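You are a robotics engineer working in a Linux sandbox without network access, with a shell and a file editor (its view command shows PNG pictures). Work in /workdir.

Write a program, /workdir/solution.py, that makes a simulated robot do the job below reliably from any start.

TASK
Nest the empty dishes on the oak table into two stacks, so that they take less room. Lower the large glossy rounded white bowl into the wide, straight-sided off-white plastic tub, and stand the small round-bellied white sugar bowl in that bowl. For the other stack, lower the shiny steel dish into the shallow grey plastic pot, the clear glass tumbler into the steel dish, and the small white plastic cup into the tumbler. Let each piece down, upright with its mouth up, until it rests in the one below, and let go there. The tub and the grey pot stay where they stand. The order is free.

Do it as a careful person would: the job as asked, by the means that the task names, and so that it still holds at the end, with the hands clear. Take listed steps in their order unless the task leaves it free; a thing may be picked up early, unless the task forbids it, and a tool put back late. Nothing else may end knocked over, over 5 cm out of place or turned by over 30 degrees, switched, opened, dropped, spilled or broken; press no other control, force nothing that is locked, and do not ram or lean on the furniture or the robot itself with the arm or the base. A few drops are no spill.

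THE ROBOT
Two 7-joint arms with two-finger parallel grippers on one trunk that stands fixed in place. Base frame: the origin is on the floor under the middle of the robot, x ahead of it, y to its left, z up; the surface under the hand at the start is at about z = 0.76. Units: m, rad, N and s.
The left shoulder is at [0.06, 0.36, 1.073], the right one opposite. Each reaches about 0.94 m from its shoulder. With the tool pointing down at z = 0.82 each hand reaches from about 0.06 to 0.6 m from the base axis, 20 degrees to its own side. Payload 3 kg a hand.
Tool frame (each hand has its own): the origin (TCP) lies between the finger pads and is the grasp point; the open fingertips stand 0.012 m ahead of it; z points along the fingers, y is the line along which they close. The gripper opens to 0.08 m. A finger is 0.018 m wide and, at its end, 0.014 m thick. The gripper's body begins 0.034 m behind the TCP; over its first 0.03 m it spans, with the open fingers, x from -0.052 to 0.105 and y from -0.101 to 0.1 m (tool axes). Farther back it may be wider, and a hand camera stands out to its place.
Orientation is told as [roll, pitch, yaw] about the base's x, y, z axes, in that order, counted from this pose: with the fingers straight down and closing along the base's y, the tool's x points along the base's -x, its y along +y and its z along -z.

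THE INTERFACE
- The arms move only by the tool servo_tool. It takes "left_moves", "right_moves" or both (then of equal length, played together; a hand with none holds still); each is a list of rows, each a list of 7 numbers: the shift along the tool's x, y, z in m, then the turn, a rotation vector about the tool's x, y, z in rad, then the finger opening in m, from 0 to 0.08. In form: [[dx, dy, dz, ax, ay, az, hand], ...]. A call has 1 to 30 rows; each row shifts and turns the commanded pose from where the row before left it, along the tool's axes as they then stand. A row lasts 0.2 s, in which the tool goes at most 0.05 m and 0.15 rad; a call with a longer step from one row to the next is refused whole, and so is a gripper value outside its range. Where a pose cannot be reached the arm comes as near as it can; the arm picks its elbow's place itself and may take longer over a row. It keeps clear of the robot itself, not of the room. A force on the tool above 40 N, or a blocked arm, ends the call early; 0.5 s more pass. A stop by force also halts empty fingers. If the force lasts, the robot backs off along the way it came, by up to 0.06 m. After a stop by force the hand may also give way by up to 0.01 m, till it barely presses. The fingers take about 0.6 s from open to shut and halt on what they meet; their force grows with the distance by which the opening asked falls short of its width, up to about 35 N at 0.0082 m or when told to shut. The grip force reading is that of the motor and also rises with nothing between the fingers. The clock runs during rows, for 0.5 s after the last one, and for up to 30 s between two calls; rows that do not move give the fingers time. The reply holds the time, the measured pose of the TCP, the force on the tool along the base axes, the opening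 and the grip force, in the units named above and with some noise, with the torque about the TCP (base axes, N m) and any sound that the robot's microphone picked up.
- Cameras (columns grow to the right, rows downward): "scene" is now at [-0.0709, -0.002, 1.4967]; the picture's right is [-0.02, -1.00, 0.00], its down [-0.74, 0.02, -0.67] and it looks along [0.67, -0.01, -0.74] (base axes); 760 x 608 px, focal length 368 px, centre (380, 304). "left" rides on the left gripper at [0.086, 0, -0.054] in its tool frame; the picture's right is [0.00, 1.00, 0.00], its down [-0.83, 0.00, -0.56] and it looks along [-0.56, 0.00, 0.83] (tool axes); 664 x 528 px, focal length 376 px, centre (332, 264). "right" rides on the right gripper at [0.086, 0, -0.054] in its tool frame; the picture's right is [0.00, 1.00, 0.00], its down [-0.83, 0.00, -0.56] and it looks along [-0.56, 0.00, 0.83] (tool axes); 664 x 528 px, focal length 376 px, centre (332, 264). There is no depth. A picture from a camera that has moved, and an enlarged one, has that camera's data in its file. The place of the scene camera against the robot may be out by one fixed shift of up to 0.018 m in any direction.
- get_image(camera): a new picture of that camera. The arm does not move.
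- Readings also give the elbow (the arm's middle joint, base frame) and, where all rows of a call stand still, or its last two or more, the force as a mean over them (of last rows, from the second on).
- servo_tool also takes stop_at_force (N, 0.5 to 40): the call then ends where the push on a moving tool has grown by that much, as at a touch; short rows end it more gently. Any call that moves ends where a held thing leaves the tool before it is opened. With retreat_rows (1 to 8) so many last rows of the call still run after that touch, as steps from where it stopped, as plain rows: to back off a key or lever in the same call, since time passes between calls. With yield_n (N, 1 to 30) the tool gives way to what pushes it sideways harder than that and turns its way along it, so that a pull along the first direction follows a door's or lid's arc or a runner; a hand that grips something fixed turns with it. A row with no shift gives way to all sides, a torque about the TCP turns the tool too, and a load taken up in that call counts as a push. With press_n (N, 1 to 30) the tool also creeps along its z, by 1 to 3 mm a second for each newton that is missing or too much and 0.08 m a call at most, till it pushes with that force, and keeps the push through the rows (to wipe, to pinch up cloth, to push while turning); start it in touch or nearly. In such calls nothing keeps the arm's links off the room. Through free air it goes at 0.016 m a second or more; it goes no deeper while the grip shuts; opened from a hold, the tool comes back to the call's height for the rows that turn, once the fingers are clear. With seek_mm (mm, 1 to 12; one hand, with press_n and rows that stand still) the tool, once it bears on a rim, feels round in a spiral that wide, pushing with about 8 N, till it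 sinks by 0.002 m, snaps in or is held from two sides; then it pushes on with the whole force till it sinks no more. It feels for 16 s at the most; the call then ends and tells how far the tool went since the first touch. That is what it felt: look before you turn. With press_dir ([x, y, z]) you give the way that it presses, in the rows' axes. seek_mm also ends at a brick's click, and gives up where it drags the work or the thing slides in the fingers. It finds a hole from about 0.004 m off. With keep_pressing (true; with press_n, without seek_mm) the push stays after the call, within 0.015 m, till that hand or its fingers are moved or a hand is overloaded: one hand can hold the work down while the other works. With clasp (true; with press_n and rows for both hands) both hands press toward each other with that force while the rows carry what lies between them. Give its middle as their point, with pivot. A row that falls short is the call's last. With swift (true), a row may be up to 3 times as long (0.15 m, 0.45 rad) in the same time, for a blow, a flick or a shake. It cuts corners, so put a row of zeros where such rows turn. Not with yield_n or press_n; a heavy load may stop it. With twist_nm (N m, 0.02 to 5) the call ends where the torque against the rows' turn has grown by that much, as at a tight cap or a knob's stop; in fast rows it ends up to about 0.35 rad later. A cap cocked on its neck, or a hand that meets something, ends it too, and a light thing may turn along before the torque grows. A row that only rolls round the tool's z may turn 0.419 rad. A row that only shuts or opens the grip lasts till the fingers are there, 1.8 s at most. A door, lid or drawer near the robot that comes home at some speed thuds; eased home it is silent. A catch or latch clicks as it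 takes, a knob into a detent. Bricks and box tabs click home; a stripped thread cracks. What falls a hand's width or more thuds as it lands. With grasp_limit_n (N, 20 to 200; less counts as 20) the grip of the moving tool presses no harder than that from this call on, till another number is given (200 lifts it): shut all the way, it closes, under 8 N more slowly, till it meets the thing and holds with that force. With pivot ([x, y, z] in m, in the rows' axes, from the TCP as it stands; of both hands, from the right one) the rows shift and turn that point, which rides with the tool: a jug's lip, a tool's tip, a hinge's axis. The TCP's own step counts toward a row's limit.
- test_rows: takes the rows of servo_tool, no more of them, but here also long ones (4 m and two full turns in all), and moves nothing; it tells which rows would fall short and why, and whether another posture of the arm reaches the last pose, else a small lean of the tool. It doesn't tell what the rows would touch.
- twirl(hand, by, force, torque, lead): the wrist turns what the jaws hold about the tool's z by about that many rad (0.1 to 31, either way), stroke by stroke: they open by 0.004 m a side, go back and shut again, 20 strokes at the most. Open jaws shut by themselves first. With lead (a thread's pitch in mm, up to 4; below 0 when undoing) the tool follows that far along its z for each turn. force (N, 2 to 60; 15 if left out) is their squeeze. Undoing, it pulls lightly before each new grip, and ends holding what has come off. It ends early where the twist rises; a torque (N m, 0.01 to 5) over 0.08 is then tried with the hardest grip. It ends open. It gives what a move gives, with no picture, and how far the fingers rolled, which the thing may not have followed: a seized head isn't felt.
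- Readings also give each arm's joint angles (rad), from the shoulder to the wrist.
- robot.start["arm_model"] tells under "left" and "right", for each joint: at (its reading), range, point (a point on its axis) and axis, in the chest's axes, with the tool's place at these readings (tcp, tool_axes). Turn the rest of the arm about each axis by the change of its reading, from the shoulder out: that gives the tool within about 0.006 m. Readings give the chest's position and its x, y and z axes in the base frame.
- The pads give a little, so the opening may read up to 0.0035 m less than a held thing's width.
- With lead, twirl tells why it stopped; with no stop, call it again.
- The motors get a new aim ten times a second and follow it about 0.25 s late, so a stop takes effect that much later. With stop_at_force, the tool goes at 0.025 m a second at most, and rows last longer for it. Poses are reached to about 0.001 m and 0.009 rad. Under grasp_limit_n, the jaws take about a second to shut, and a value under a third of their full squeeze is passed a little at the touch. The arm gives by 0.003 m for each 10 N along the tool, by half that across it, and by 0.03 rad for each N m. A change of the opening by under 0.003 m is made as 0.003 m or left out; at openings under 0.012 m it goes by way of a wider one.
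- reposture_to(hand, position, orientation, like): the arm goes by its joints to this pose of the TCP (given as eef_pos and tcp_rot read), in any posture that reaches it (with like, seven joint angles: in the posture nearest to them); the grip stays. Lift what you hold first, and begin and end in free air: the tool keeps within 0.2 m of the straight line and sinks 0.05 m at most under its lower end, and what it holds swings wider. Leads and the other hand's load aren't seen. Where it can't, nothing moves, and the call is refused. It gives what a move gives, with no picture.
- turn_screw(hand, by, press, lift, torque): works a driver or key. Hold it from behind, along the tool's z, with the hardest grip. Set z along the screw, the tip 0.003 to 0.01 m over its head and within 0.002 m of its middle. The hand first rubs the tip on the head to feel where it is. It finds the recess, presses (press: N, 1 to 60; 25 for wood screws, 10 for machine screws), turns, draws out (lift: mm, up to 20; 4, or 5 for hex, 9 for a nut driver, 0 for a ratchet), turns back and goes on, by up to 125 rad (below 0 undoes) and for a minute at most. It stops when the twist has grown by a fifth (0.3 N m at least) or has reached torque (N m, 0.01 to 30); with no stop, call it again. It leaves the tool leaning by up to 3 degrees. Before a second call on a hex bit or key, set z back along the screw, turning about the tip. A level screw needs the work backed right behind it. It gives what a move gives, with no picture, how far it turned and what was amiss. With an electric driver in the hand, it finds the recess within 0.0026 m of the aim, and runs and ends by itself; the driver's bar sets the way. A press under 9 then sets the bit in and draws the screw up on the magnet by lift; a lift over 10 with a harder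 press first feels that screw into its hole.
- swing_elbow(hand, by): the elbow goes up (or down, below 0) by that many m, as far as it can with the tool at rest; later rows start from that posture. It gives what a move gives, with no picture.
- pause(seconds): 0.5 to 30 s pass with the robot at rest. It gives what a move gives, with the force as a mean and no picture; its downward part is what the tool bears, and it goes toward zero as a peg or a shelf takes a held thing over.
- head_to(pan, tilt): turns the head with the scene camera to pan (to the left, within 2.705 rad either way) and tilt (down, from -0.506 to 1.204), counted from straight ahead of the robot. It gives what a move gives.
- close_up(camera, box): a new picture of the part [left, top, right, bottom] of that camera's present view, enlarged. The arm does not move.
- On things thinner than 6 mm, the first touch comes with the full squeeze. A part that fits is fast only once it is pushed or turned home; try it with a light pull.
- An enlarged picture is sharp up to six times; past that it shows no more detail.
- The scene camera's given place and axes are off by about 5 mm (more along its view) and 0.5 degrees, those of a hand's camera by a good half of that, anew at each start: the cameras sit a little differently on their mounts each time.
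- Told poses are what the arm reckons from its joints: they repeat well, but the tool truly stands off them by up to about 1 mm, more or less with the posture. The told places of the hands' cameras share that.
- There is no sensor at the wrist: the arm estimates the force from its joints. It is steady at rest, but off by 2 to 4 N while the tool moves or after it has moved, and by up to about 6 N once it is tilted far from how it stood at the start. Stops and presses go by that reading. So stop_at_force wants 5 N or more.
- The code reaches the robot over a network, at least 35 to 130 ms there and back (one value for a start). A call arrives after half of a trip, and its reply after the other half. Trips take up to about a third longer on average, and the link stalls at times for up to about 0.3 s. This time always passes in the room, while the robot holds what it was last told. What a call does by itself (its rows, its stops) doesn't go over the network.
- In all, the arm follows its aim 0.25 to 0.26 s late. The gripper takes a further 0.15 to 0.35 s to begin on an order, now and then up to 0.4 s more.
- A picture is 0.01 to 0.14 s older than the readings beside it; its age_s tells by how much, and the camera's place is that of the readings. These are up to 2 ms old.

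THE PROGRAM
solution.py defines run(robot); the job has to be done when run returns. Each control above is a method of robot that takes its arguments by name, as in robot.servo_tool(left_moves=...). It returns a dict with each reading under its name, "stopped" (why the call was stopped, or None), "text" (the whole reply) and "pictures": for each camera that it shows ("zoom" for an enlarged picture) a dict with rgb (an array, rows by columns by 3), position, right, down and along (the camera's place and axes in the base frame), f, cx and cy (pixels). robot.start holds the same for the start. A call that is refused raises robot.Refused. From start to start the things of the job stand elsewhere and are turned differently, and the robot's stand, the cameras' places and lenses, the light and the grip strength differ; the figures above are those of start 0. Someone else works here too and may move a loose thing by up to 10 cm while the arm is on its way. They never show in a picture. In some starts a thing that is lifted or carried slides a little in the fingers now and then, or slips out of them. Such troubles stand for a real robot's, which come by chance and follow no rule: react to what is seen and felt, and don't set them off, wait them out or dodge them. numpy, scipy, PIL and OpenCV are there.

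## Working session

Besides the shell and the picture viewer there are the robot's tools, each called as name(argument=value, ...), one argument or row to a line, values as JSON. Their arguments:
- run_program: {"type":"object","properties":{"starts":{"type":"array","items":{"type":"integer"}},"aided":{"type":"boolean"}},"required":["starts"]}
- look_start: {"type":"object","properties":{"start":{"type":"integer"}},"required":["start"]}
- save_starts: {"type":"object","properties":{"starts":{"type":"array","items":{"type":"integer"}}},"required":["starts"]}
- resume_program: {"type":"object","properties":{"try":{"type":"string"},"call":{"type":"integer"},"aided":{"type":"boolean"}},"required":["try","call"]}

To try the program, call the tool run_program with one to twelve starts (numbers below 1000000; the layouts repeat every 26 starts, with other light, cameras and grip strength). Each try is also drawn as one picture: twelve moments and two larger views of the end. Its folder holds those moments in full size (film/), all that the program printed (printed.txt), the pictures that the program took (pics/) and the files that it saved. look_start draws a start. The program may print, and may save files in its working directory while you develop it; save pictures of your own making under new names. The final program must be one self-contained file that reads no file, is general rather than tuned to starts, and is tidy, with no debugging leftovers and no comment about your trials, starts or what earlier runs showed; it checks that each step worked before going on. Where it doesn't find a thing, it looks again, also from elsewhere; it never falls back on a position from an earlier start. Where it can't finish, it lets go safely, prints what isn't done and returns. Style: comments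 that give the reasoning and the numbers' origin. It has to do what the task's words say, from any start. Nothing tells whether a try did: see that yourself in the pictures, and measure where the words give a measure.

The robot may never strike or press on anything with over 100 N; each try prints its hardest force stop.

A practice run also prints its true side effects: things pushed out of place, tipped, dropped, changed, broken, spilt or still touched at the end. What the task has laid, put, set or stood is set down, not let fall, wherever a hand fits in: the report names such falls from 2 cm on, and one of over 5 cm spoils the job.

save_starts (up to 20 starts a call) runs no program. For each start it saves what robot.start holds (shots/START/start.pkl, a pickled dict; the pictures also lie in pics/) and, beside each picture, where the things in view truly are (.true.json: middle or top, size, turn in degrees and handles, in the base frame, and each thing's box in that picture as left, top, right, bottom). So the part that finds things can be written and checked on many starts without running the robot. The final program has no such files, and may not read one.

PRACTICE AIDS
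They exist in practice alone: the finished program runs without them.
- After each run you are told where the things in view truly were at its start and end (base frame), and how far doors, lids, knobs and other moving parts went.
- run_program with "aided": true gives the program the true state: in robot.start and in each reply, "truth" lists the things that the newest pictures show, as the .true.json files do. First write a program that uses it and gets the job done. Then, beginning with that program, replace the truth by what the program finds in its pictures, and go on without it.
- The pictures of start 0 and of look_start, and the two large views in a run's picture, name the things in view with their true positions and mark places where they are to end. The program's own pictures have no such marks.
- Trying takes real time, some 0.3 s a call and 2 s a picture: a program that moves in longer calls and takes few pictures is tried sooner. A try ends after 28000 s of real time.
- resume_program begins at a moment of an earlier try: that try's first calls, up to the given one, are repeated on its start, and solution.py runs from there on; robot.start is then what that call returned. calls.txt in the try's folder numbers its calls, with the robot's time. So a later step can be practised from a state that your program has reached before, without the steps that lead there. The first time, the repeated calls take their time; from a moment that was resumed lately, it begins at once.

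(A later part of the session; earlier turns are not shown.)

run_program(
  starts=[313,314,315,316,317,318,319,320,321,322,323,324],
)

```text
start 313: the program ran to its end; ended at 417 s after 213 calls; force stops 0; side effects: none; picture: runs/028_start313/film.png
truly, at the start (base frame, m): bowl middle [0.619, -0.163, 0.805], turned -91.0 degrees; white tub top [0.479, -0.44, 0.763], turned -90.0 degrees; sugar bowl middle [0.81, 0.062, 0.792], turned -124.0 degrees; desk bowl top [0.619, -0.163, 0.764], turned -91.0 degrees; coin dish middle [0.681, 0.264, 0.778], turned 105.0 degrees; shelf lid top [0.657, 0.031, 0.764], turned -179.0 degrees; tumbler middle [0.44, 0.136, 0.806], turned 72.0 degrees; coin dish top [0.681, 0.264, 0.762], turned 105.0 degrees; plastic cup middle [0.291, 0.164, 0.805], turned 21.0 degrees; cleaner bottle middle [0.711, -0.301, 0.84], turned -80.0 degrees; plastic pot middle [0.657, 0.031, 0.78], turned -179.0 degrees; big carton left flap middle [0.8, -0.526, 1.035], turned to 140.8 degrees (shut 0.0, open 260.0)
truly, at the end (base frame, m): bowl middle [0.48, -0.44, 0.824], turned -88.0 degrees; white tub top [0.48, -0.44, 0.763], turned -88.0 degrees; sugar bowl middle [0.481, -0.44, 0.815], turned -124.0 degrees; desk bowl top [0.48, -0.44, 0.782], turned -88.0 degrees; coin dish middle [0.656, 0.031, 0.782], turned 103.0 degrees; shelf lid top [0.657, 0.031, 0.764], turned -179.0 degrees; tumbler middle [0.656, 0.032, 0.814], turned 72.0 degrees; coin dish top [0.656, 0.031, 0.766], turned 103.0 degrees; plastic cup middle [0.655, 0.031, 0.825], turned 21.0 degrees; shelf tumbler top [0.656, 0.032, 0.78], turned 72.0 degrees; plastic tub middle [0.48, -0.44, 0.798], turned -88.0 degrees; small speaker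 middle [0.62, -0.508, 0.815], turned -90.0 degrees; screwdriver middle [0.347, -0.315, 0.768], turned -86.0 degrees; big carton left flap middle [0.8, -0.526, 1.035], turned to 140.8 degrees (shut 0.0, open 260.0)
truly, parts that move: big carton left flap turns from 0 (shut) to 260 (open) degrees: 140.8 at the start, 140.8 to 140.8 on the way, 140.8 at the end
Looking again: the tumbler isn't where it was.

start 314: the program ran to its end; ended at 353 s after 191 calls; force stops 0; side effects: none; picture: runs/028_start314/film.png
truly, at the start (base frame, m): bowl middle [0.618, 0.125, 0.805], turned -95.0 degrees; white tub top [0.529, -0.29, 0.763], turned -90.0 degrees; sugar bowl middle [0.87, 0.009, 0.792], turned 162.0 degrees; desk bowl top [0.618, 0.125, 0.764], turned -95.0 degrees; coin dish middle [0.767, 0.328, 0.778], turned 69.0 degrees; shelf lid top [0.605, 0.312, 0.764], turned 110.0 degrees; tumbler middle [0.405, 0.223, 0.806], turned -52.0 degrees; coin dish top [0.767, 0.328, 0.762], turned 69.0 degrees; plastic cup middle [0.461, 0.104, 0.805], turned 165.0 degrees; cleaner bottle middle [0.761, -0.151, 0.84], turned -80.0 degrees; screwdriver middle [0.397, -0.165, 0.768], turned -86.0 degrees; plastic pot middle [0.605, 0.312, 0.78], turned 110.0 degrees; paper sheet middle [0.393, -0.091, 0.76], its own corners [[0.31, -0.243, 0.76], [0.49, -0.235, 0.76], [0.477, 0.061, 0.764], [0.297, 0.054, 0.76]], 100% lying open; silver tinsel bag middle [0.744, -0.264, 0.817]; plastic tub middle [0.529, -0.29, 0.798], turned -90.0 degrees; big carton left flap middle [0.85, -0.376, 1.035], turned to 140.8 degrees (shut 0.0, open 260.0)
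truly, at the end (base frame, m): bowl middle [0.529, -0.291, 0.824], turned -89.0 degrees; sugar bowl middle [0.532, -0.291, 0.815], turned 173.0 degrees; coin dish middle [0.606, 0.311, 0.782], turned 69.0 degrees; shelf lid top [0.606, 0.311, 0.764], turned 110.0 degrees; tumbler middle [0.605, 0.311, 0.814], turned -52.0 degrees; coin dish top [0.606, 0.311, 0.766], turned 69.0 degrees; plastic cup middle [0.604, 0.311, 0.825], turned 166.0 degrees; shelf tumbler top [0.605, 0.311, 0.78], turned -52.0 degrees; plastic tub middle [0.529, -0.29, 0.798], turned -89.0 degrees
truly, parts that move: big carton left flap turns from 0 (shut) to 260 (open) degrees: 140.8 at the start, 140.8 to 140.8 on the way, 140.8 at the end

start 315: the program ran to its end; ended at 380 s after 198 calls; force stops 0; side effects: none; picture: runs/028_start315/film.png
truly, at the start (base frame, m): bowl middle [0.496, -0.05, 0.805], turned 161.0 degrees; white tub top [0.429, -0.29, 0.763], turned -90.0 degrees; sugar bowl middle [0.707, 0.187, 0.792], turned -116.0 degrees; desk bowl top [0.496, -0.05, 0.764], turned 161.0 degrees; coin dish middle [0.716, 0.473, 0.778], turned 101.0 degrees; shelf lid top [0.509, 0.152, 0.764], turned -176.0 degrees; tumbler middle [0.538, 0.289, 0.806], turned -112.0 degrees; coin dish top [0.716, 0.473, 0.762], turned 101.0 degrees; plastic cup middle [0.271, 0.3, 0.805], turned 22.0 degrees; cleaner bottle middle [0.661, -0.151, 0.84], turned -80.0 degrees; silver tinsel bag middle [0.644, -0.264, 0.817]; plastic pot middle [0.509, 0.152, 0.78], turned -176.0 degrees; big carton left flap middle [0.75, -0.376, 1.035], turned to 140.8 degrees (shut 0.0, open 260.0); glue bottle middle [0.941, -0.051, 0.81], turned -90.0 degrees;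 pompom bag middle [0.915, -0.165, 0.81]
truly, at the end (base frame, m): bowl middle [0.43, -0.291, 0.823], turned 164.0 degrees; white tub top [0.43, -0.291, 0.763], turned -93.0 degrees; sugar bowl middle [0.431, -0.292, 0.815], turned -94.0 degrees; desk bowl top [0.43, -0.292, 0.782], turned 164.0 degrees; coin dish middle [0.509, 0.152, 0.782], turned 66.0 degrees; shelf lid top [0.509, 0.152, 0.764], turned -176.0 degrees; tumbler middle [0.51, 0.152, 0.814], turned -111.0 degrees; coin dish top [0.509, 0.152, 0.766], turned 66.0 degrees; plastic cup middle [0.508, 0.152, 0.825], turned 22.0 degrees; big carton left flap middle [0.75, -0.376, 1.035], turned to 140.8 degrees (shut 0.0, open 260.0); small speaker middle [0.57, -0.358, 0.815], turned -90.0 degrees; plastic tub middle [0.43, -0.291, 0.798], turned -93.0 degrees
truly, parts that move: big carton left flap turns from 0 (shut) to 260 (open) degrees: 140.8 at the start, 140.8 to 140.8 on the way, 140.8 at the end

start 316: the program ran to its end; ended at 436 s after 241 calls; force stops 0; side effects: none; picture: runs/028_start316/film.png
truly, at the start (base frame, m): bowl middle [0.545, -0.038, 0.805], turned 92.0 degrees; white tub top [0.429, -0.34, 0.763], turned -90.0 degrees; sugar bowl middle [0.805, 0.029, 0.792], turned 176.0 degrees; desk bowl top [0.545, -0.038, 0.764], turned 92.0 degrees; coin dish middle [0.521, 0.4, 0.778], turned -58.0 degrees; shelf lid top [0.592, 0.139, 0.764], turned -68.0 degrees; tumbler middle [0.437, 0.214, 0.806], turned -69.0 degrees; coin dish top [0.521, 0.4, 0.762], turned -58.0 degrees; plastic cup middle [0.443, 0.106, 0.805], turned 12.0 degrees; cleaner bottle middle [0.661, -0.201, 0.84], turned -80.0 degrees; silver tinsel bag middle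 [0.644, -0.314, 0.817]; big carton left flap middle [0.75, -0.426, 1.035], turned to 140.8 degrees (shut 0.0, open 260.0); plastic pot middle [0.592, 0.139, 0.78], turned -68.0 degrees; small speaker middle [0.57, -0.408, 0.815], turned -90.0 degrees; plastic tub middle [0.429, -0.34, 0.798], turned -90.0 degrees; screwdriver middle [0.298, -0.215, 0.768], turned -86.0 degrees
truly, at the end (base frame, m): bowl middle [0.43, -0.34, 0.824], turned 116.0 degrees; white tub top [0.43, -0.34, 0.763], turned -90.0 degrees; sugar bowl middle [0.429, -0.341, 0.815], turned 175.0 degrees; desk bowl top [0.431, -0.341, 0.783], turned 116.0 degrees; coin dish middle [0.594, 0.138, 0.782], turned 117.0 degrees; shelf lid top [0.593, 0.139, 0.764], turned -68.0 degrees; tumbler middle [0.591, 0.138, 0.814], turned -64.0 degrees; coin dish top [0.594, 0.138, 0.766], turned 117.0 degrees; plastic cup middle [0.59, 0.139, 0.825], turned 12.0 degrees; shelf tumbler top [0.591, 0.138, 0.78], turned -64.0 degrees; big carton left flap middle [0.75, -0.426, 1.035], turned to 140.8 degrees (shut 0.0, open 260.0); small speaker middle [0.57, -0.408, 0.815], turned -90.0 degrees; plastic tub middle [0.43, -0.34, 0.798], turned -90.0 degrees; silver tinsel bag middle [0.644, -0.314, 0.817]
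truly, parts that move: big carton left flap turns from 0 (shut) to 260 (open) degrees: 140.8 at the start, 140.8 to 140.8 on the way, 140.8 at the end
Looking again: the sugar bowl isn't where it was.

start 317: the program ran to its end; ended at 385 s after 245 calls; force stops 0; side effects: none; picture: runs/028_start317/film.png
truly, at the start (base frame, m): bowl middle [0.6, -0.08, 0.805], turned -90.0 degrees; white tub top [0.529, -0.34, 0.763], turned -90.0 degrees; sugar bowl middle [0.71, 0.114, 0.792], turned -153.0 degrees; desk bowl top [0.6, -0.08, 0.764], turned -90.0 degrees; coin dish middle [0.625, 0.28, 0.778], turned 114.0 degrees; shelf lid top [0.573, 0.122, 0.764], turned -1.0 degrees; tumbler middle [0.37, 0.358, 0.806], turned -118.0 degrees; coin dish top [0.625, 0.28, 0.762], turned 114.0 degrees; plastic cup middle [0.378, 0.226, 0.805], turned 94.0 degrees; cleaner bottle middle [0.761, -0.201, 0.84], turned -80.0 degrees; plastic pot middle [0.573, 0.122, 0.78], turned -1.0 degrees; paper sheet middle [0.393, -0.141, 0.76], its own corners [[0.31, -0.293, 0.76], [0.49, -0.285, 0.76], [0.477, 0.011, 0.764], [0.297, 0.004, 0.76]], 100% lying open; screwdriver middle [0.398, -0.215, 0.768], turned -86.0 degrees; silver tinsel bag middle [0.744, -0.314, 0.817]; plastic tub middle [0.529, -0.34, 0.798], turned -90.0 degrees
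truly, at the end (base frame, m): bowl middle [0.529, -0.341, 0.824], turned -89.0 degrees; sugar bowl middle [0.53, -0.341, 0.815], turned -152.0 degrees; desk bowl top [0.529, -0.341, 0.782], turned -89.0 degrees; coin dish middle [0.573, 0.122, 0.782], turned 114.0 degrees; shelf lid top [0.573, 0.122, 0.764], turned -1.0 degrees; tumbler middle [0.575, 0.121, 0.814], turned -140.0 degrees; coin dish top [0.573, 0.122, 0.766], turned 114.0 degrees; plastic cup middle [0.575, 0.122, 0.825], turned 94.0 degrees; shelf tumbler top [0.575, 0.121, 0.78], turned -140.0 degrees; plastic tub middle [0.529, -0.341, 0.798], turned -89.0 degrees; small speaker middle [0.67, -0.408, 0.815], turned -90.0 degrees
truly, parts that move: big carton left flap turns from 0 (shut) to 260 (open) degrees: 140.8 at the start, 140.8 to 140.8 on the way, 140.8 at the end

start 318: the program ran to its end; ended at 358 s after 196 calls; force stops 0; side effects: none; picture: runs/028_start318/film.png
truly, at the start (base frame, m): bowl middle [0.528, -0.044, 0.805], turned -2.0 degrees; white tub top [0.479, -0.34, 0.763], turned -90.0 degrees; sugar bowl middle [0.759, 0.116, 0.792], turned 125.0 degrees; desk bowl top [0.528, -0.044, 0.764], turned -2.0 degrees; coin dish middle [0.493, 0.428, 0.778], turned -28.0 degrees; shelf lid top [0.493, 0.136, 0.764], turned 99.0 degrees; tumbler middle [0.323, 0.208, 0.806], turned -124.0 degrees; coin dish top [0.493, 0.428, 0.762], turned -28.0 degrees; plastic cup middle [0.322, 0.095, 0.805], turned 165.0 degrees; plastic pot middle [0.493, 0.136, 0.78], turned 99.0 degrees; cleaner bottle middle [0.711, -0.201, 0.84], turned -80.0 degrees; silver tinsel bag middle [0.694, -0.314, 0.817]
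truly, at the end (base frame, m): bowl middle [0.478, -0.34, 0.824], turned 13.0 degrees; white tub top [0.479, -0.34, 0.763], turned -90.0 degrees; sugar bowl middle [0.48, -0.34, 0.815], turned 140.0 degrees; desk bowl top [0.478, -0.34, 0.782], turned 13.0 degrees; coin dish middle [0.496, 0.134, 0.782], turned -177.0 degrees; tumbler middle [0.493, 0.137, 0.814], turned -120.0 degrees; plastic cup middle [0.493, 0.135, 0.825], turned 165.0 degrees; plastic tub middle [0.479, -0.34, 0.798], turned -90.0 degrees; small speaker middle [0.62, -0.408, 0.815], turned -90.0 degrees; big carton left flap middle [0.8, -0.426, 1.035], turned to 140.8 degrees (shut 0.0, open 260.0)
truly, parts that move: big carton left flap turns from 0 (shut) to 260 (open) degrees: 140.8 at the start, 140.8 to 140.8 on the way, 140.8 at the end

start 319: the program ran to its end; ended at 378 s after 210 calls; force stops 0; side effects: none; picture: runs/028_start319/film.png
truly, at the start (base frame, m): bowl middle [0.551, -0.209, 0.805], turned 91.0 degrees; white tub top [0.479, -0.39, 0.763], turned -90.0 degrees; sugar bowl middle [0.767, -0.084, 0.792], turned 145.0 degrees; desk bowl top [0.551, -0.209, 0.764], turned 91.0 degrees; coin dish middle [0.689, 0.09, 0.778], turned 170.0 degrees; shelf lid top [0.509, 0.07, 0.764], turned -87.0 degrees; tumbler middle [0.344, 0.339, 0.806], turned -138.0 degrees; coin dish top [0.689, 0.09, 0.762], turned 170.0 degrees; plastic cup middle [0.474, 0.196, 0.805], turned -24.0 degrees; cleaner bottle middle [0.711, -0.251, 0.84], turned -80.0 degrees; screwdriver middle [0.347, -0.265, 0.768], turned -86.0 degrees; paper sheet middle [0.343, -0.191, 0.76], its own corners [[0.26, -0.343, 0.76], [0.44, -0.335, 0.76], [0.427,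 -0.039, 0.764], [0.247, -0.046, 0.76]], 100% lying open; plastic tub middle [0.479, -0.39, 0.798], turned -90.0 degrees; silver tinsel bag middle [0.694, -0.364, 0.817]; plastic pot middle [0.509, 0.07, 0.78], turned -87.0 degrees; big carton left flap middle [0.8, -0.476, 1.035], turned to 140.8 degrees (shut 0.0, open 260.0)
truly, at the end (base frame, m): bowl middle [0.478, -0.389, 0.824], turned 89.0 degrees; white tub top [0.478, -0.389, 0.763], turned -91.0 degrees; sugar bowl middle [0.479, -0.39, 0.815], turned 143.0 degrees; desk bowl top [0.479, -0.39, 0.782], turned 89.0 degrees; coin dish middle [0.51, 0.07, 0.782], turned 171.0 degrees; shelf lid top [0.509, 0.07, 0.764], turned -87.0 degrees; tumbler middle [0.512, 0.07, 0.814], turned -137.0 degrees; coin dish top [0.51, 0.07, 0.766], turned 171.0 degrees; plastic cup middle [0.509, 0.07, 0.825], turned -21.0 degrees; shelf tumbler top [0.512, 0.07, 0.78], turned -137.0 degrees; plastic tub middle [0.478, -0.389, 0.798], turned -91.0 degrees; small speaker middle [0.62, -0.458, 0.815], turned -90.0 degrees; big carton left flap middle [0.8, -0.476, 1.035], turned to 140.8 degrees (shut 0.0, open 260.0); screwdriver middle [0.347, -0.265, 0.768], turned -86.0 degrees
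truly, parts that move: big carton left flap turns from 0 (shut) to 260 (open) degrees: 140.8 at the start, 140.8 to 140.8 on the way, 140.8 at the end
Looking again: the steel dish doesn't stand as it should.
Looking again: the cup isn't where it was.

start 320: the program ran to its end; ended at 358 s after 197 calls; force stops 0; side effects: none; picture: runs/028_start320/film.png
truly, at the start (base frame, m): bowl middle [0.585, -0.134, 0.805], turned 3.0 degrees; white tub top [0.529, -0.44, 0.763], turned -90.0 degrees; sugar bowl middle [0.8, -0.133, 0.792], turned 134.0 degrees; desk bowl top [0.585, -0.134, 0.764], turned 3.0 degrees; coin dish middle [0.826, 0.29, 0.778], turned 16.0 degrees; shelf lid top [0.837, 0.063, 0.764], turned -7.0 degrees; tumbler middle [0.426, 0.15, 0.806], turned 151.0 degrees; coin dish top [0.826, 0.29, 0.762], turned 16.0 degrees; plastic cup middle [0.656, 0.011, 0.805], turned -122.0 degrees; shelf tumbler top [0.426, 0.15, 0.772], turned 151.0 degrees; cleaner bottle middle [0.761, -0.301, 0.84], turned -80.0 degrees; screwdriver middle [0.397, -0.315, 0.768], turned -86.0 degrees; paper sheet middle [0.393, -0.241, 0.76], its own corners [[0.31, -0.393, 0.76], [0.49, -0.385, 0.76], [0.477, -0.089, 0.764], [0.297, -0.096, 0.76]], 100% lying open
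truly, at the end (base frame, m): bowl middle [0.529, -0.439, 0.824], turned -12.0 degrees; sugar bowl middle [0.531, -0.439, 0.815], turned 134.0 degrees; desk bowl top [0.529, -0.44, 0.782], turned -12.0 degrees; coin dish middle [0.838, 0.063, 0.782], turned 15.0 degrees; shelf lid top [0.837, 0.062, 0.764], turned -7.0 degrees; tumbler middle [0.837, 0.063, 0.814], turned -155.0 degrees; coin dish top [0.838, 0.063, 0.766], turned 15.0 degrees; plastic cup middle [0.84, 0.065, 0.825], turned -103.0 degrees; shelf tumbler top [0.837, 0.063, 0.78], turned -155.0 degrees; plastic tub middle [0.529, -0.439, 0.798], turned -89.0 degrees; screwdriver middle [0.397, -0.315, 0.768], turned -86.0 degrees; small speaker middle [0.67, -0.508, 0.815], turned -90.0 degrees
truly, parts that move: big carton left flap turns from 0 (shut) to 260 (open) degrees: 140.8 at the start, 140.8 to 140.8 on the way, 140.8 at the end
Looking again: the tumbler isn't where it was.

start 321: the program ran to its end; ended at 419 s after 234 calls; force stops 0; side effects: none; picture: runs/028_start321/film.png
truly, at the start (base frame, m): bowl middle [0.55, -0.13, 0.805], turned -90.0 degrees; white tub top [0.479, -0.39, 0.763], turned -90.0 degrees; sugar bowl middle [0.869, -0.073, 0.792], turned -124.0 degrees; desk bowl top [0.55, -0.13, 0.764], turned -90.0 degrees; coin dish middle [0.728, 0.336, 0.778], turned 158.0 degrees; shelf lid top [0.596, 0.058, 0.764], turned 44.0 degrees; tumbler middle [0.444, 0.18, 0.806], turned 145.0 degrees; coin dish top [0.728, 0.336, 0.762], turned 158.0 degrees; plastic cup middle [0.45, 0.066, 0.805], turned -105.0 degrees; shelf tumbler top [0.444, 0.18, 0.772], turned 145.0 degrees; cleaner bottle middle [0.711, -0.251, 0.84],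 turned -80.0 degrees; silver tinsel bag middle [0.694, -0.364, 0.817]; plastic pot middle [0.596, 0.058, 0.78], turned 44.0 degrees; big carton left flap middle [0.8, -0.476, 1.035], turned to 140.8 degrees (shut 0.0, open 260.0); screwdriver middle [0.348, -0.265, 0.768], turned -86.0 degrees; plastic tub middle [0.479, -0.39, 0.798], turned -90.0 degrees
truly, at the end (base frame, m): bowl middle [0.479, -0.391, 0.824], turned -63.0 degrees; white tub top [0.479, -0.391, 0.763], turned -88.0 degrees; sugar bowl middle [0.48, -0.391, 0.815], turned -162.0 degrees; desk bowl top [0.478, -0.391, 0.782], turned -63.0 degrees; coin dish middle [0.597, 0.058, 0.782], turned 159.0 degrees; shelf lid top [0.597, 0.058, 0.764], turned 45.0 degrees; tumbler middle [0.597, 0.055, 0.814], turned 145.0 degrees; coin dish top [0.597, 0.058, 0.766], turned 159.0 degrees; plastic cup middle [0.6, 0.054, 0.825], turned -120.0 degrees; shelf tumbler top [0.597, 0.055, 0.78], turned 145.0 degrees; plastic tub middle [0.479, -0.391, 0.798], turned -88.0 degrees; small speaker middle [0.62, -0.458, 0.815], turned -90.0 degrees; big carton left flap middle [0.8, -0.476, 1.035], turned to 140.8 degrees (shut 0.0, open 260.0); screwdriver middle [0.347, -0.265, 0.768], turned -86.0 degrees
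truly, parts that move: big carton left flap turns from 0 (shut) to 260 (open) degrees: 140.8 at the start, 140.8 to 140.8 on the way, 140.8 at the end
Looking again: the steel dish isn't where it was.

start 322: the program ran to its end; ended at 300 s after 166 calls; force stops 0; side effects: none; picture: runs/028_start322/film.png
truly, at the start (base frame, m): bowl middle [0.544, -0.193, 0.805], turned 177.0 degrees; white tub top [0.479, -0.49, 0.763], turned -90.0 degrees; sugar bowl middle [0.78, -0.088, 0.792], turned -11.0 degrees; desk bowl top [0.544, -0.193, 0.764], turned 177.0 degrees; coin dish middle [0.717, 0.055, 0.778], turned -125.0 degrees; shelf lid top [0.552, 0.002, 0.764], turned 81.0 degrees; tumbler middle [0.415, 0.092, 0.806], turned -13.0 degrees; coin dish top [0.717, 0.055, 0.762], turned -125.0 degrees; plastic cup middle [0.3, -0.074, 0.805], turned 170.0 degrees; shelf tumbler top [0.415, 0.092, 0.772], turned -13.0 degrees; cleaner bottle middle [0.711, -0.351, 0.84], turned -80.0 degrees; silver tinsel bag middle [0.694, -0.464, 0.817]; big carton left flap middle [0.8, -0.576, 1.035], turned to 140.8 degrees (shut 0.0, open 260.0); plastic tub middle [0.479, -0.49, 0.798], turned -90.0 degrees; small speaker middle [0.62, -0.558, 0.815], turned -90.0 degrees; screwdriver middle [0.348, -0.365, 0.768], turned -86.0 degrees
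truly, at the end (base frame, m): bowl middle [0.479, -0.49, 0.824], turned -168.0 degrees; white tub top [0.479, -0.49, 0.763], turned -90.0 degrees; sugar bowl middle [0.48, -0.491, 0.815], turned -23.0 degrees; desk bowl top [0.478, -0.49, 0.782], turned -168.0 degrees; coin dish middle [0.552, 0.0, 0.782], turned -125.0 degrees; shelf lid top [0.553, 0.001, 0.764], turned 81.0 degrees; tumbler middle [0.551, 0.001, 0.814], turned -14.0 degrees; coin dish top [0.552, 0.0, 0.766], turned -125.0 degrees; plastic cup middle [0.55, 0.001, 0.825], turned 170.0 degrees; plastic tub middle [0.479, -0.49, 0.798], turned -90.0 degrees; screwdriver middle [0.347, -0.365, 0.768], turned -86.0 degrees; small speaker middle [0.62, -0.558, 0.815], turned -90.0 degrees; big carton left flap middle [0.8, -0.576, 1.035], turned to 140.8 degrees (shut 0.0, open 260.0); paper sheet middle [0.344, -0.291, 0.76], its own corners [[0.26, -0.443, 0.76], [0.44, -0.435, 0.76], [0.427, -0.139, 0.764], [0.247, -0.146, 0.76]], 100% lying open
truly, parts that move: big carton left flap turns from 0 (shut) to 260 (open) degrees: 140.8 at the start, 140.8 to 140.8 on the way, 140.8 at the end

start 323: the program ran to its end; ended at 298 s after 164 calls; force stops 0; side effects: none; picture: runs/028_start323/film.png
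truly, at the start (base frame, m): bowl middle [0.548, -0.205, 0.805], turned -6.0 degrees; white tub top [0.479, -0.44, 0.763], turned -90.0 degrees; sugar bowl middle [0.724, -0.005, 0.792], turned -168.0 degrees; desk bowl top [0.548, -0.205, 0.764], turned -6.0 degrees; coin dish middle [0.796, 0.169, 0.778], turned 117.0 degrees; shelf lid top [0.589, 0.039, 0.764], turned 81.0 degrees; tumbler middle [0.377, 0.185, 0.806], turned 140.0 degrees; coin dish top [0.796, 0.169, 0.762], turned 117.0 degrees; plastic cup middle [0.386, -0.026, 0.805], turned -81.0 degrees; cleaner bottle middle [0.711, -0.301, 0.84], turned -80.0 degrees; silver tinsel bag middle [0.694, -0.414, 0.817]; plastic pot middle [0.589, 0.039, 0.78], turned 81.0 degrees; big carton left flap middle [0.8, -0.526, 1.035], turned to 140.8 degrees (shut 0.0, open 260.0); screwdriver middle [0.347, -0.315, 0.768], turned -86.0 degrees; plastic tub middle [0.479, -0.44, 0.798], turned -90.0 degrees; paper sheet middle [0.343, -0.241, 0.76], its own corners [[0.26, -0.393, 0.76], [0.44, -0.385, 0.76], [0.427, -0.089, 0.764], [0.247, -0.096, 0.76]], 100% lying open
truly, at the end (base frame, m): bowl middle [0.479, -0.441, 0.824], turned -13.0 degrees; white tub top [0.479, -0.44, 0.763], turned -91.0 degrees; sugar bowl middle [0.479, -0.44, 0.815], turned 168.0 degrees; desk bowl top [0.478, -0.441, 0.782], turned -13.0 degrees; coin dish middle [0.589, 0.038, 0.782], turned 117.0 degrees; shelf lid top [0.59, 0.038, 0.764], turned 81.0 degrees; tumbler middle [0.589, 0.038, 0.814], turned 140.0 degrees; coin dish top [0.589, 0.038, 0.766], turned 117.0 degrees; plastic cup middle [0.59, 0.039, 0.825], turned -81.0 degrees; shelf tumbler top [0.589, 0.038, 0.78], turned 140.0 degrees; plastic tub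 middle [0.479, -0.44, 0.798], turned -91.0 degrees; small speaker middle [0.62, -0.508, 0.815], turned -90.0 degrees; screwdriver middle [0.347, -0.315, 0.768], turned -86.0 degrees; big carton left flap middle [0.8, -0.526, 1.035], turned to 140.8 degrees (shut 0.0, open 260.0)
truly, parts that move: big carton left flap turns from 0 (shut) to 260 (open) degrees: 140.8 at the start, 140.8 to 140.8 on the way, 140.8 at the end

start 324: the program ran to its end; ended at 356 s after 195 calls; force stops 0; side effects: none; picture: runs/028_start324/film.png
truly, at the start (base frame, m): bowl middle [0.552, -0.207, 0.805], turned 80.0 degrees; white tub top [0.479, -0.49, 0.763], turned -90.0 degrees; sugar bowl middle [0.791, -0.139, 0.792], turned -179.0 degrees; desk bowl top [0.552, -0.207, 0.764], turned 80.0 degrees; coin dish middle [0.651, 0.221, 0.778], turned -154.0 degrees; shelf lid top [0.678, 0.027, 0.764], turned 23.0 degrees; tumbler middle [0.486, 0.073, 0.806], turned -25.0 degrees; coin dish top [0.651, 0.221, 0.762], turned -154.0 degrees; plastic cup middle [0.327, 0.0, 0.805], turned 141.0 degrees; big carton left flap middle [0.8, -0.576, 1.035], turned to 140.8 degrees (shut 0.0, open 260.0); plastic pot middle [0.678, 0.027, 0.78], turned 23.0 degrees; cleaner bottle middle [0.711, -0.351, 0.84], turned -80.0 degrees; silver tinsel bag middle [0.694, -0.464, 0.817]; small speaker middle [0.62, -0.558, 0.815], turned -90.0 degrees; plastic tub middle [0.479, -0.49, 0.798], turned -90.0 degrees
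truly, at the end (base frame, m): bowl middle [0.477, -0.491, 0.824], turned 91.0 degrees; white tub top [0.477, -0.491, 0.763], turned -89.0 degrees; sugar bowl middle [0.477, -0.49, 0.815], turned -179.0 degrees; desk bowl top [0.477, -0.491, 0.782], turned 91.0 degrees; coin dish middle [0.678, 0.02, 0.782], turned -155.0 degrees; shelf lid top [0.678, 0.021, 0.764], turned 23.0 degrees; tumbler middle [0.675, 0.021, 0.814], turned -29.0 degrees; coin dish top [0.678, 0.02, 0.766], turned -155.0 degrees; plastic cup middle [0.673, 0.021, 0.825], turned 141.0 degrees; shelf tumbler top [0.675, 0.021, 0.78], turned -29.0 degrees; plastic tub middle [0.477, -0.491, 0.798], turned -89.0 degrees; screwdriver middle [0.347, -0.365, 0.768], turned -86.0 degrees; small speaker middle [0.62, -0.558, 0.815], turned -90.0 degrees; big carton left flap middle [0.8, -0.576, 1.035], turned to 140.8 degrees (shut 0.0, open 260.0); paper sheet middle [0.343, -0.291, 0.76], its own corners [[0.26, -0.443, 0.76], [0.44, -0.435, 0.76], [0.427, -0.139, 0.764], [0.247, -0.146, 0.76]], 100% lying open
truly, parts that move: big carton left flap turns from 0 (shut) to 260 (open) degrees: 140.8 at the start, 140.8 to 140.8 on the way, 140.8 at the end
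Looking again: the steel dish isn't where it was.
```

```bash
cd /workdir; md5sum solution.py runs/028_start313/solution.py; ls runs/028_start319/pics | grep png | tr '\n' ' '; python - <<'EOF'
import glob,json,cv2,numpy as np
T=[]
for r in sorted(glob.glob('/workdir/runs/028_*')):
    f=sorted(glob.glob(r+'/pics/*zoom*.png'))[-1]
    im=cv2.imread(f); im=cv2.resize(im,(520,int(520*im.shape[0]/im.shape[1])),interpolation=cv2.INTER_AREA)
    im=cv2.resize(im,(520,290)); cv2.putText(im,r[-3:],(4,22),0,.7,(0,255,255),2); T.append(im)
cv2.imwrite('/workdir/pics/ends.png',np.vstack([np.hstack(T[i:i+3]) for i in range(0,12,3)]))
EOF
```

```text
04ee72b16a304b368b795e3e60780229  solution.py
04ee72b16a304b368b795e3e60780229  runs/028_start313/solution.py
000_left.png 000_right.png 000_scene.png 005_scene.png 006_zoom.png 008_left.png 010_left.png 013_left.png 015_left.png 019_right.png 021_right.png 024_right.png 026_right.png 035_right.png 037_right.png 044_right.png 045_right.png 060_right.png 069_right.png 072_right.png 079_right.png 080_right.png 089_right.png 098_right.png 101_right.png 106_right.png 107_right.png 116_right.png 119_scene.png 120_zoom.png 122_left.png 124_left.png 126_left.png 129_left.png 132_right.png 134_right.png 137_right.png 139_right.png 146_right.png 148_right.png 154_right.png 155_right.png 163_right.png 171_right.png 173_right.png 178_scene.png 179_zoom.png 181_left.png 183_left.png 185_left.png 187_left.png 191_right.png 193_right.png 195_right.png 197_right.png 204_left.png 206_left.png 212_left.png 213_left.png 222_left.png 225_scene.png 226_zoom.png 228_left.png 230_left.png 232_left.png 234_left.png 237_right.png 239_right.png 242_right.png 244_right.png 
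```

View /workdir/pics/ends.png

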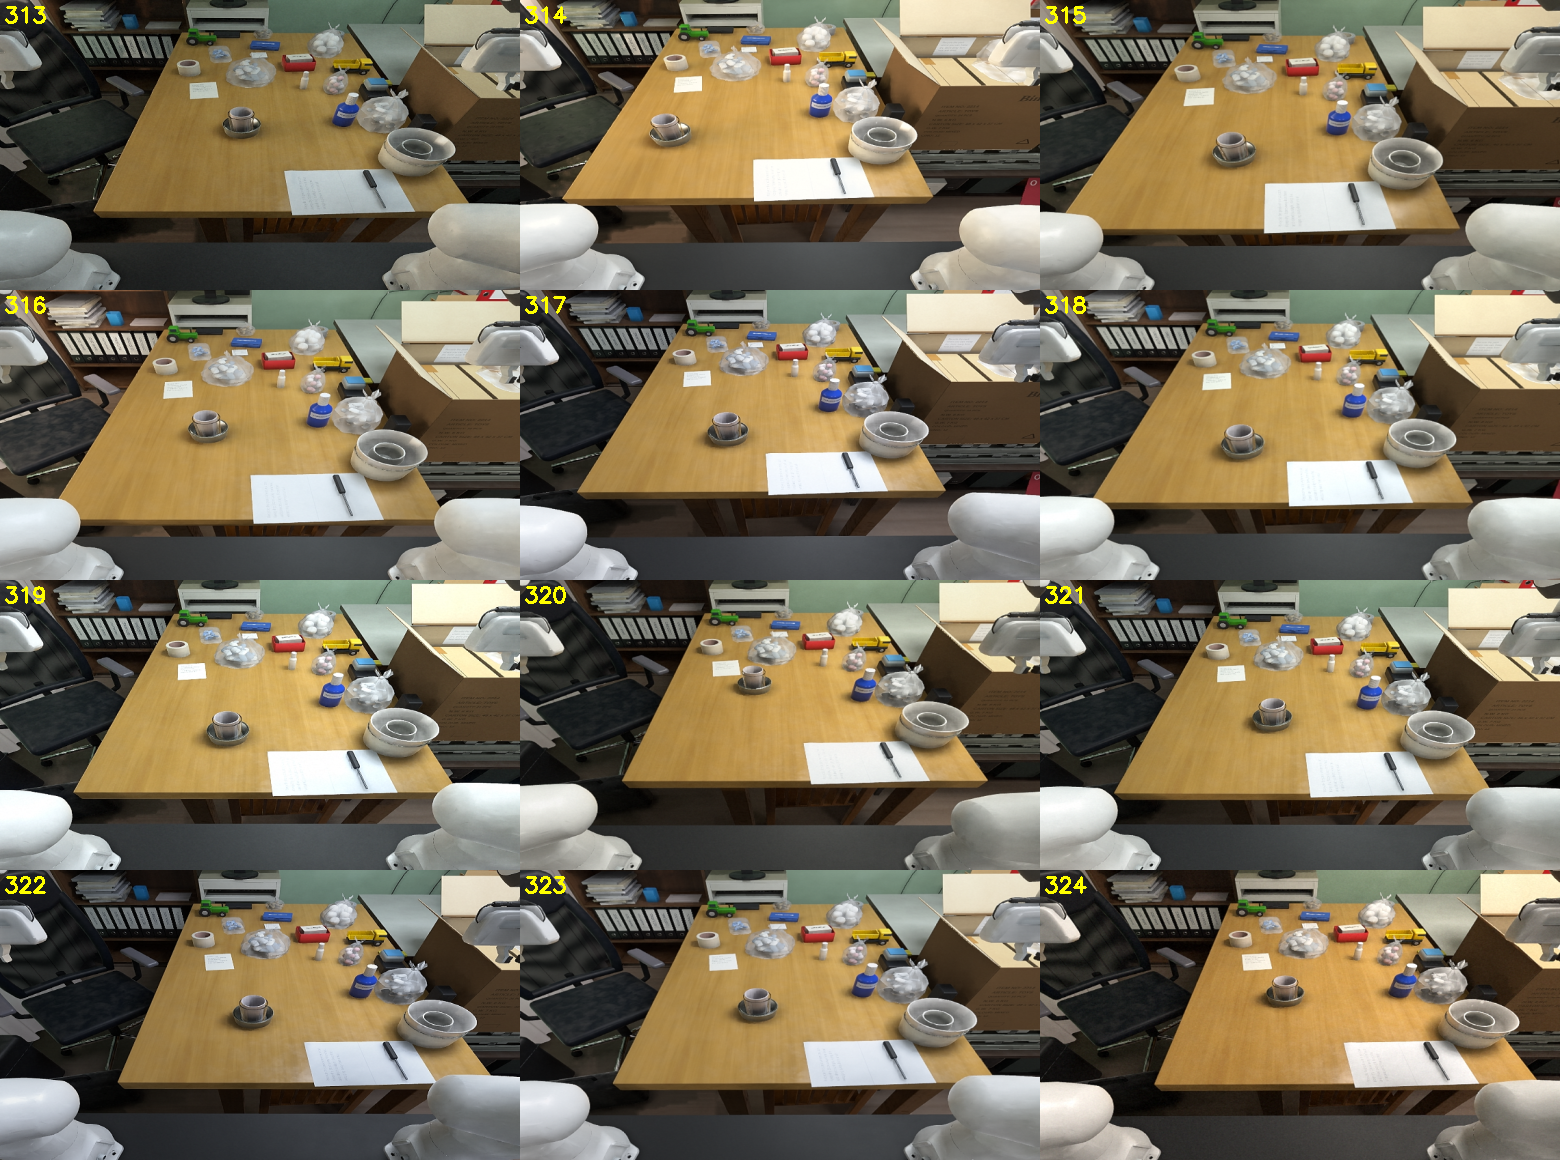

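```bash
cd /workdir && python - <<'EOF'
import cv2,numpy as np
r='/workdir/runs/028_start319/pics/'
a=cv2.imread(r+'116_right.png'); b=cv2.imread(r+'146_right.png')
cv2.imwrite('/workdir/pics/a.png',np.hstack([a,b]))
EOF
sed -n 100,120p runs/028_start319/calls.txt | tr '\n' ';'
```

```text
100 185.5 s servo_tool;101 185.5 s get_image;102 188.9 s servo_tool;103 189.0 s get_image;104 192.4 s servo_tool;105 192.5 s get_image;106 195.7 s servo_tool;107 197.2 s servo_tool;108 197.3 s get_image;109 199.7 s servo_tool;110 199.7 s get_image;111 203.1 s servo_tool;112 203.2 s get_image;113 206.6 s servo_tool;114 206.7 s get_image;115 209.9 s servo_tool;116 212.3 s test_rows;117 213.5 s servo_tool;118 217.5 s servo_tool;119 219.8 s servo_tool;120 219.9 s get_image;
```

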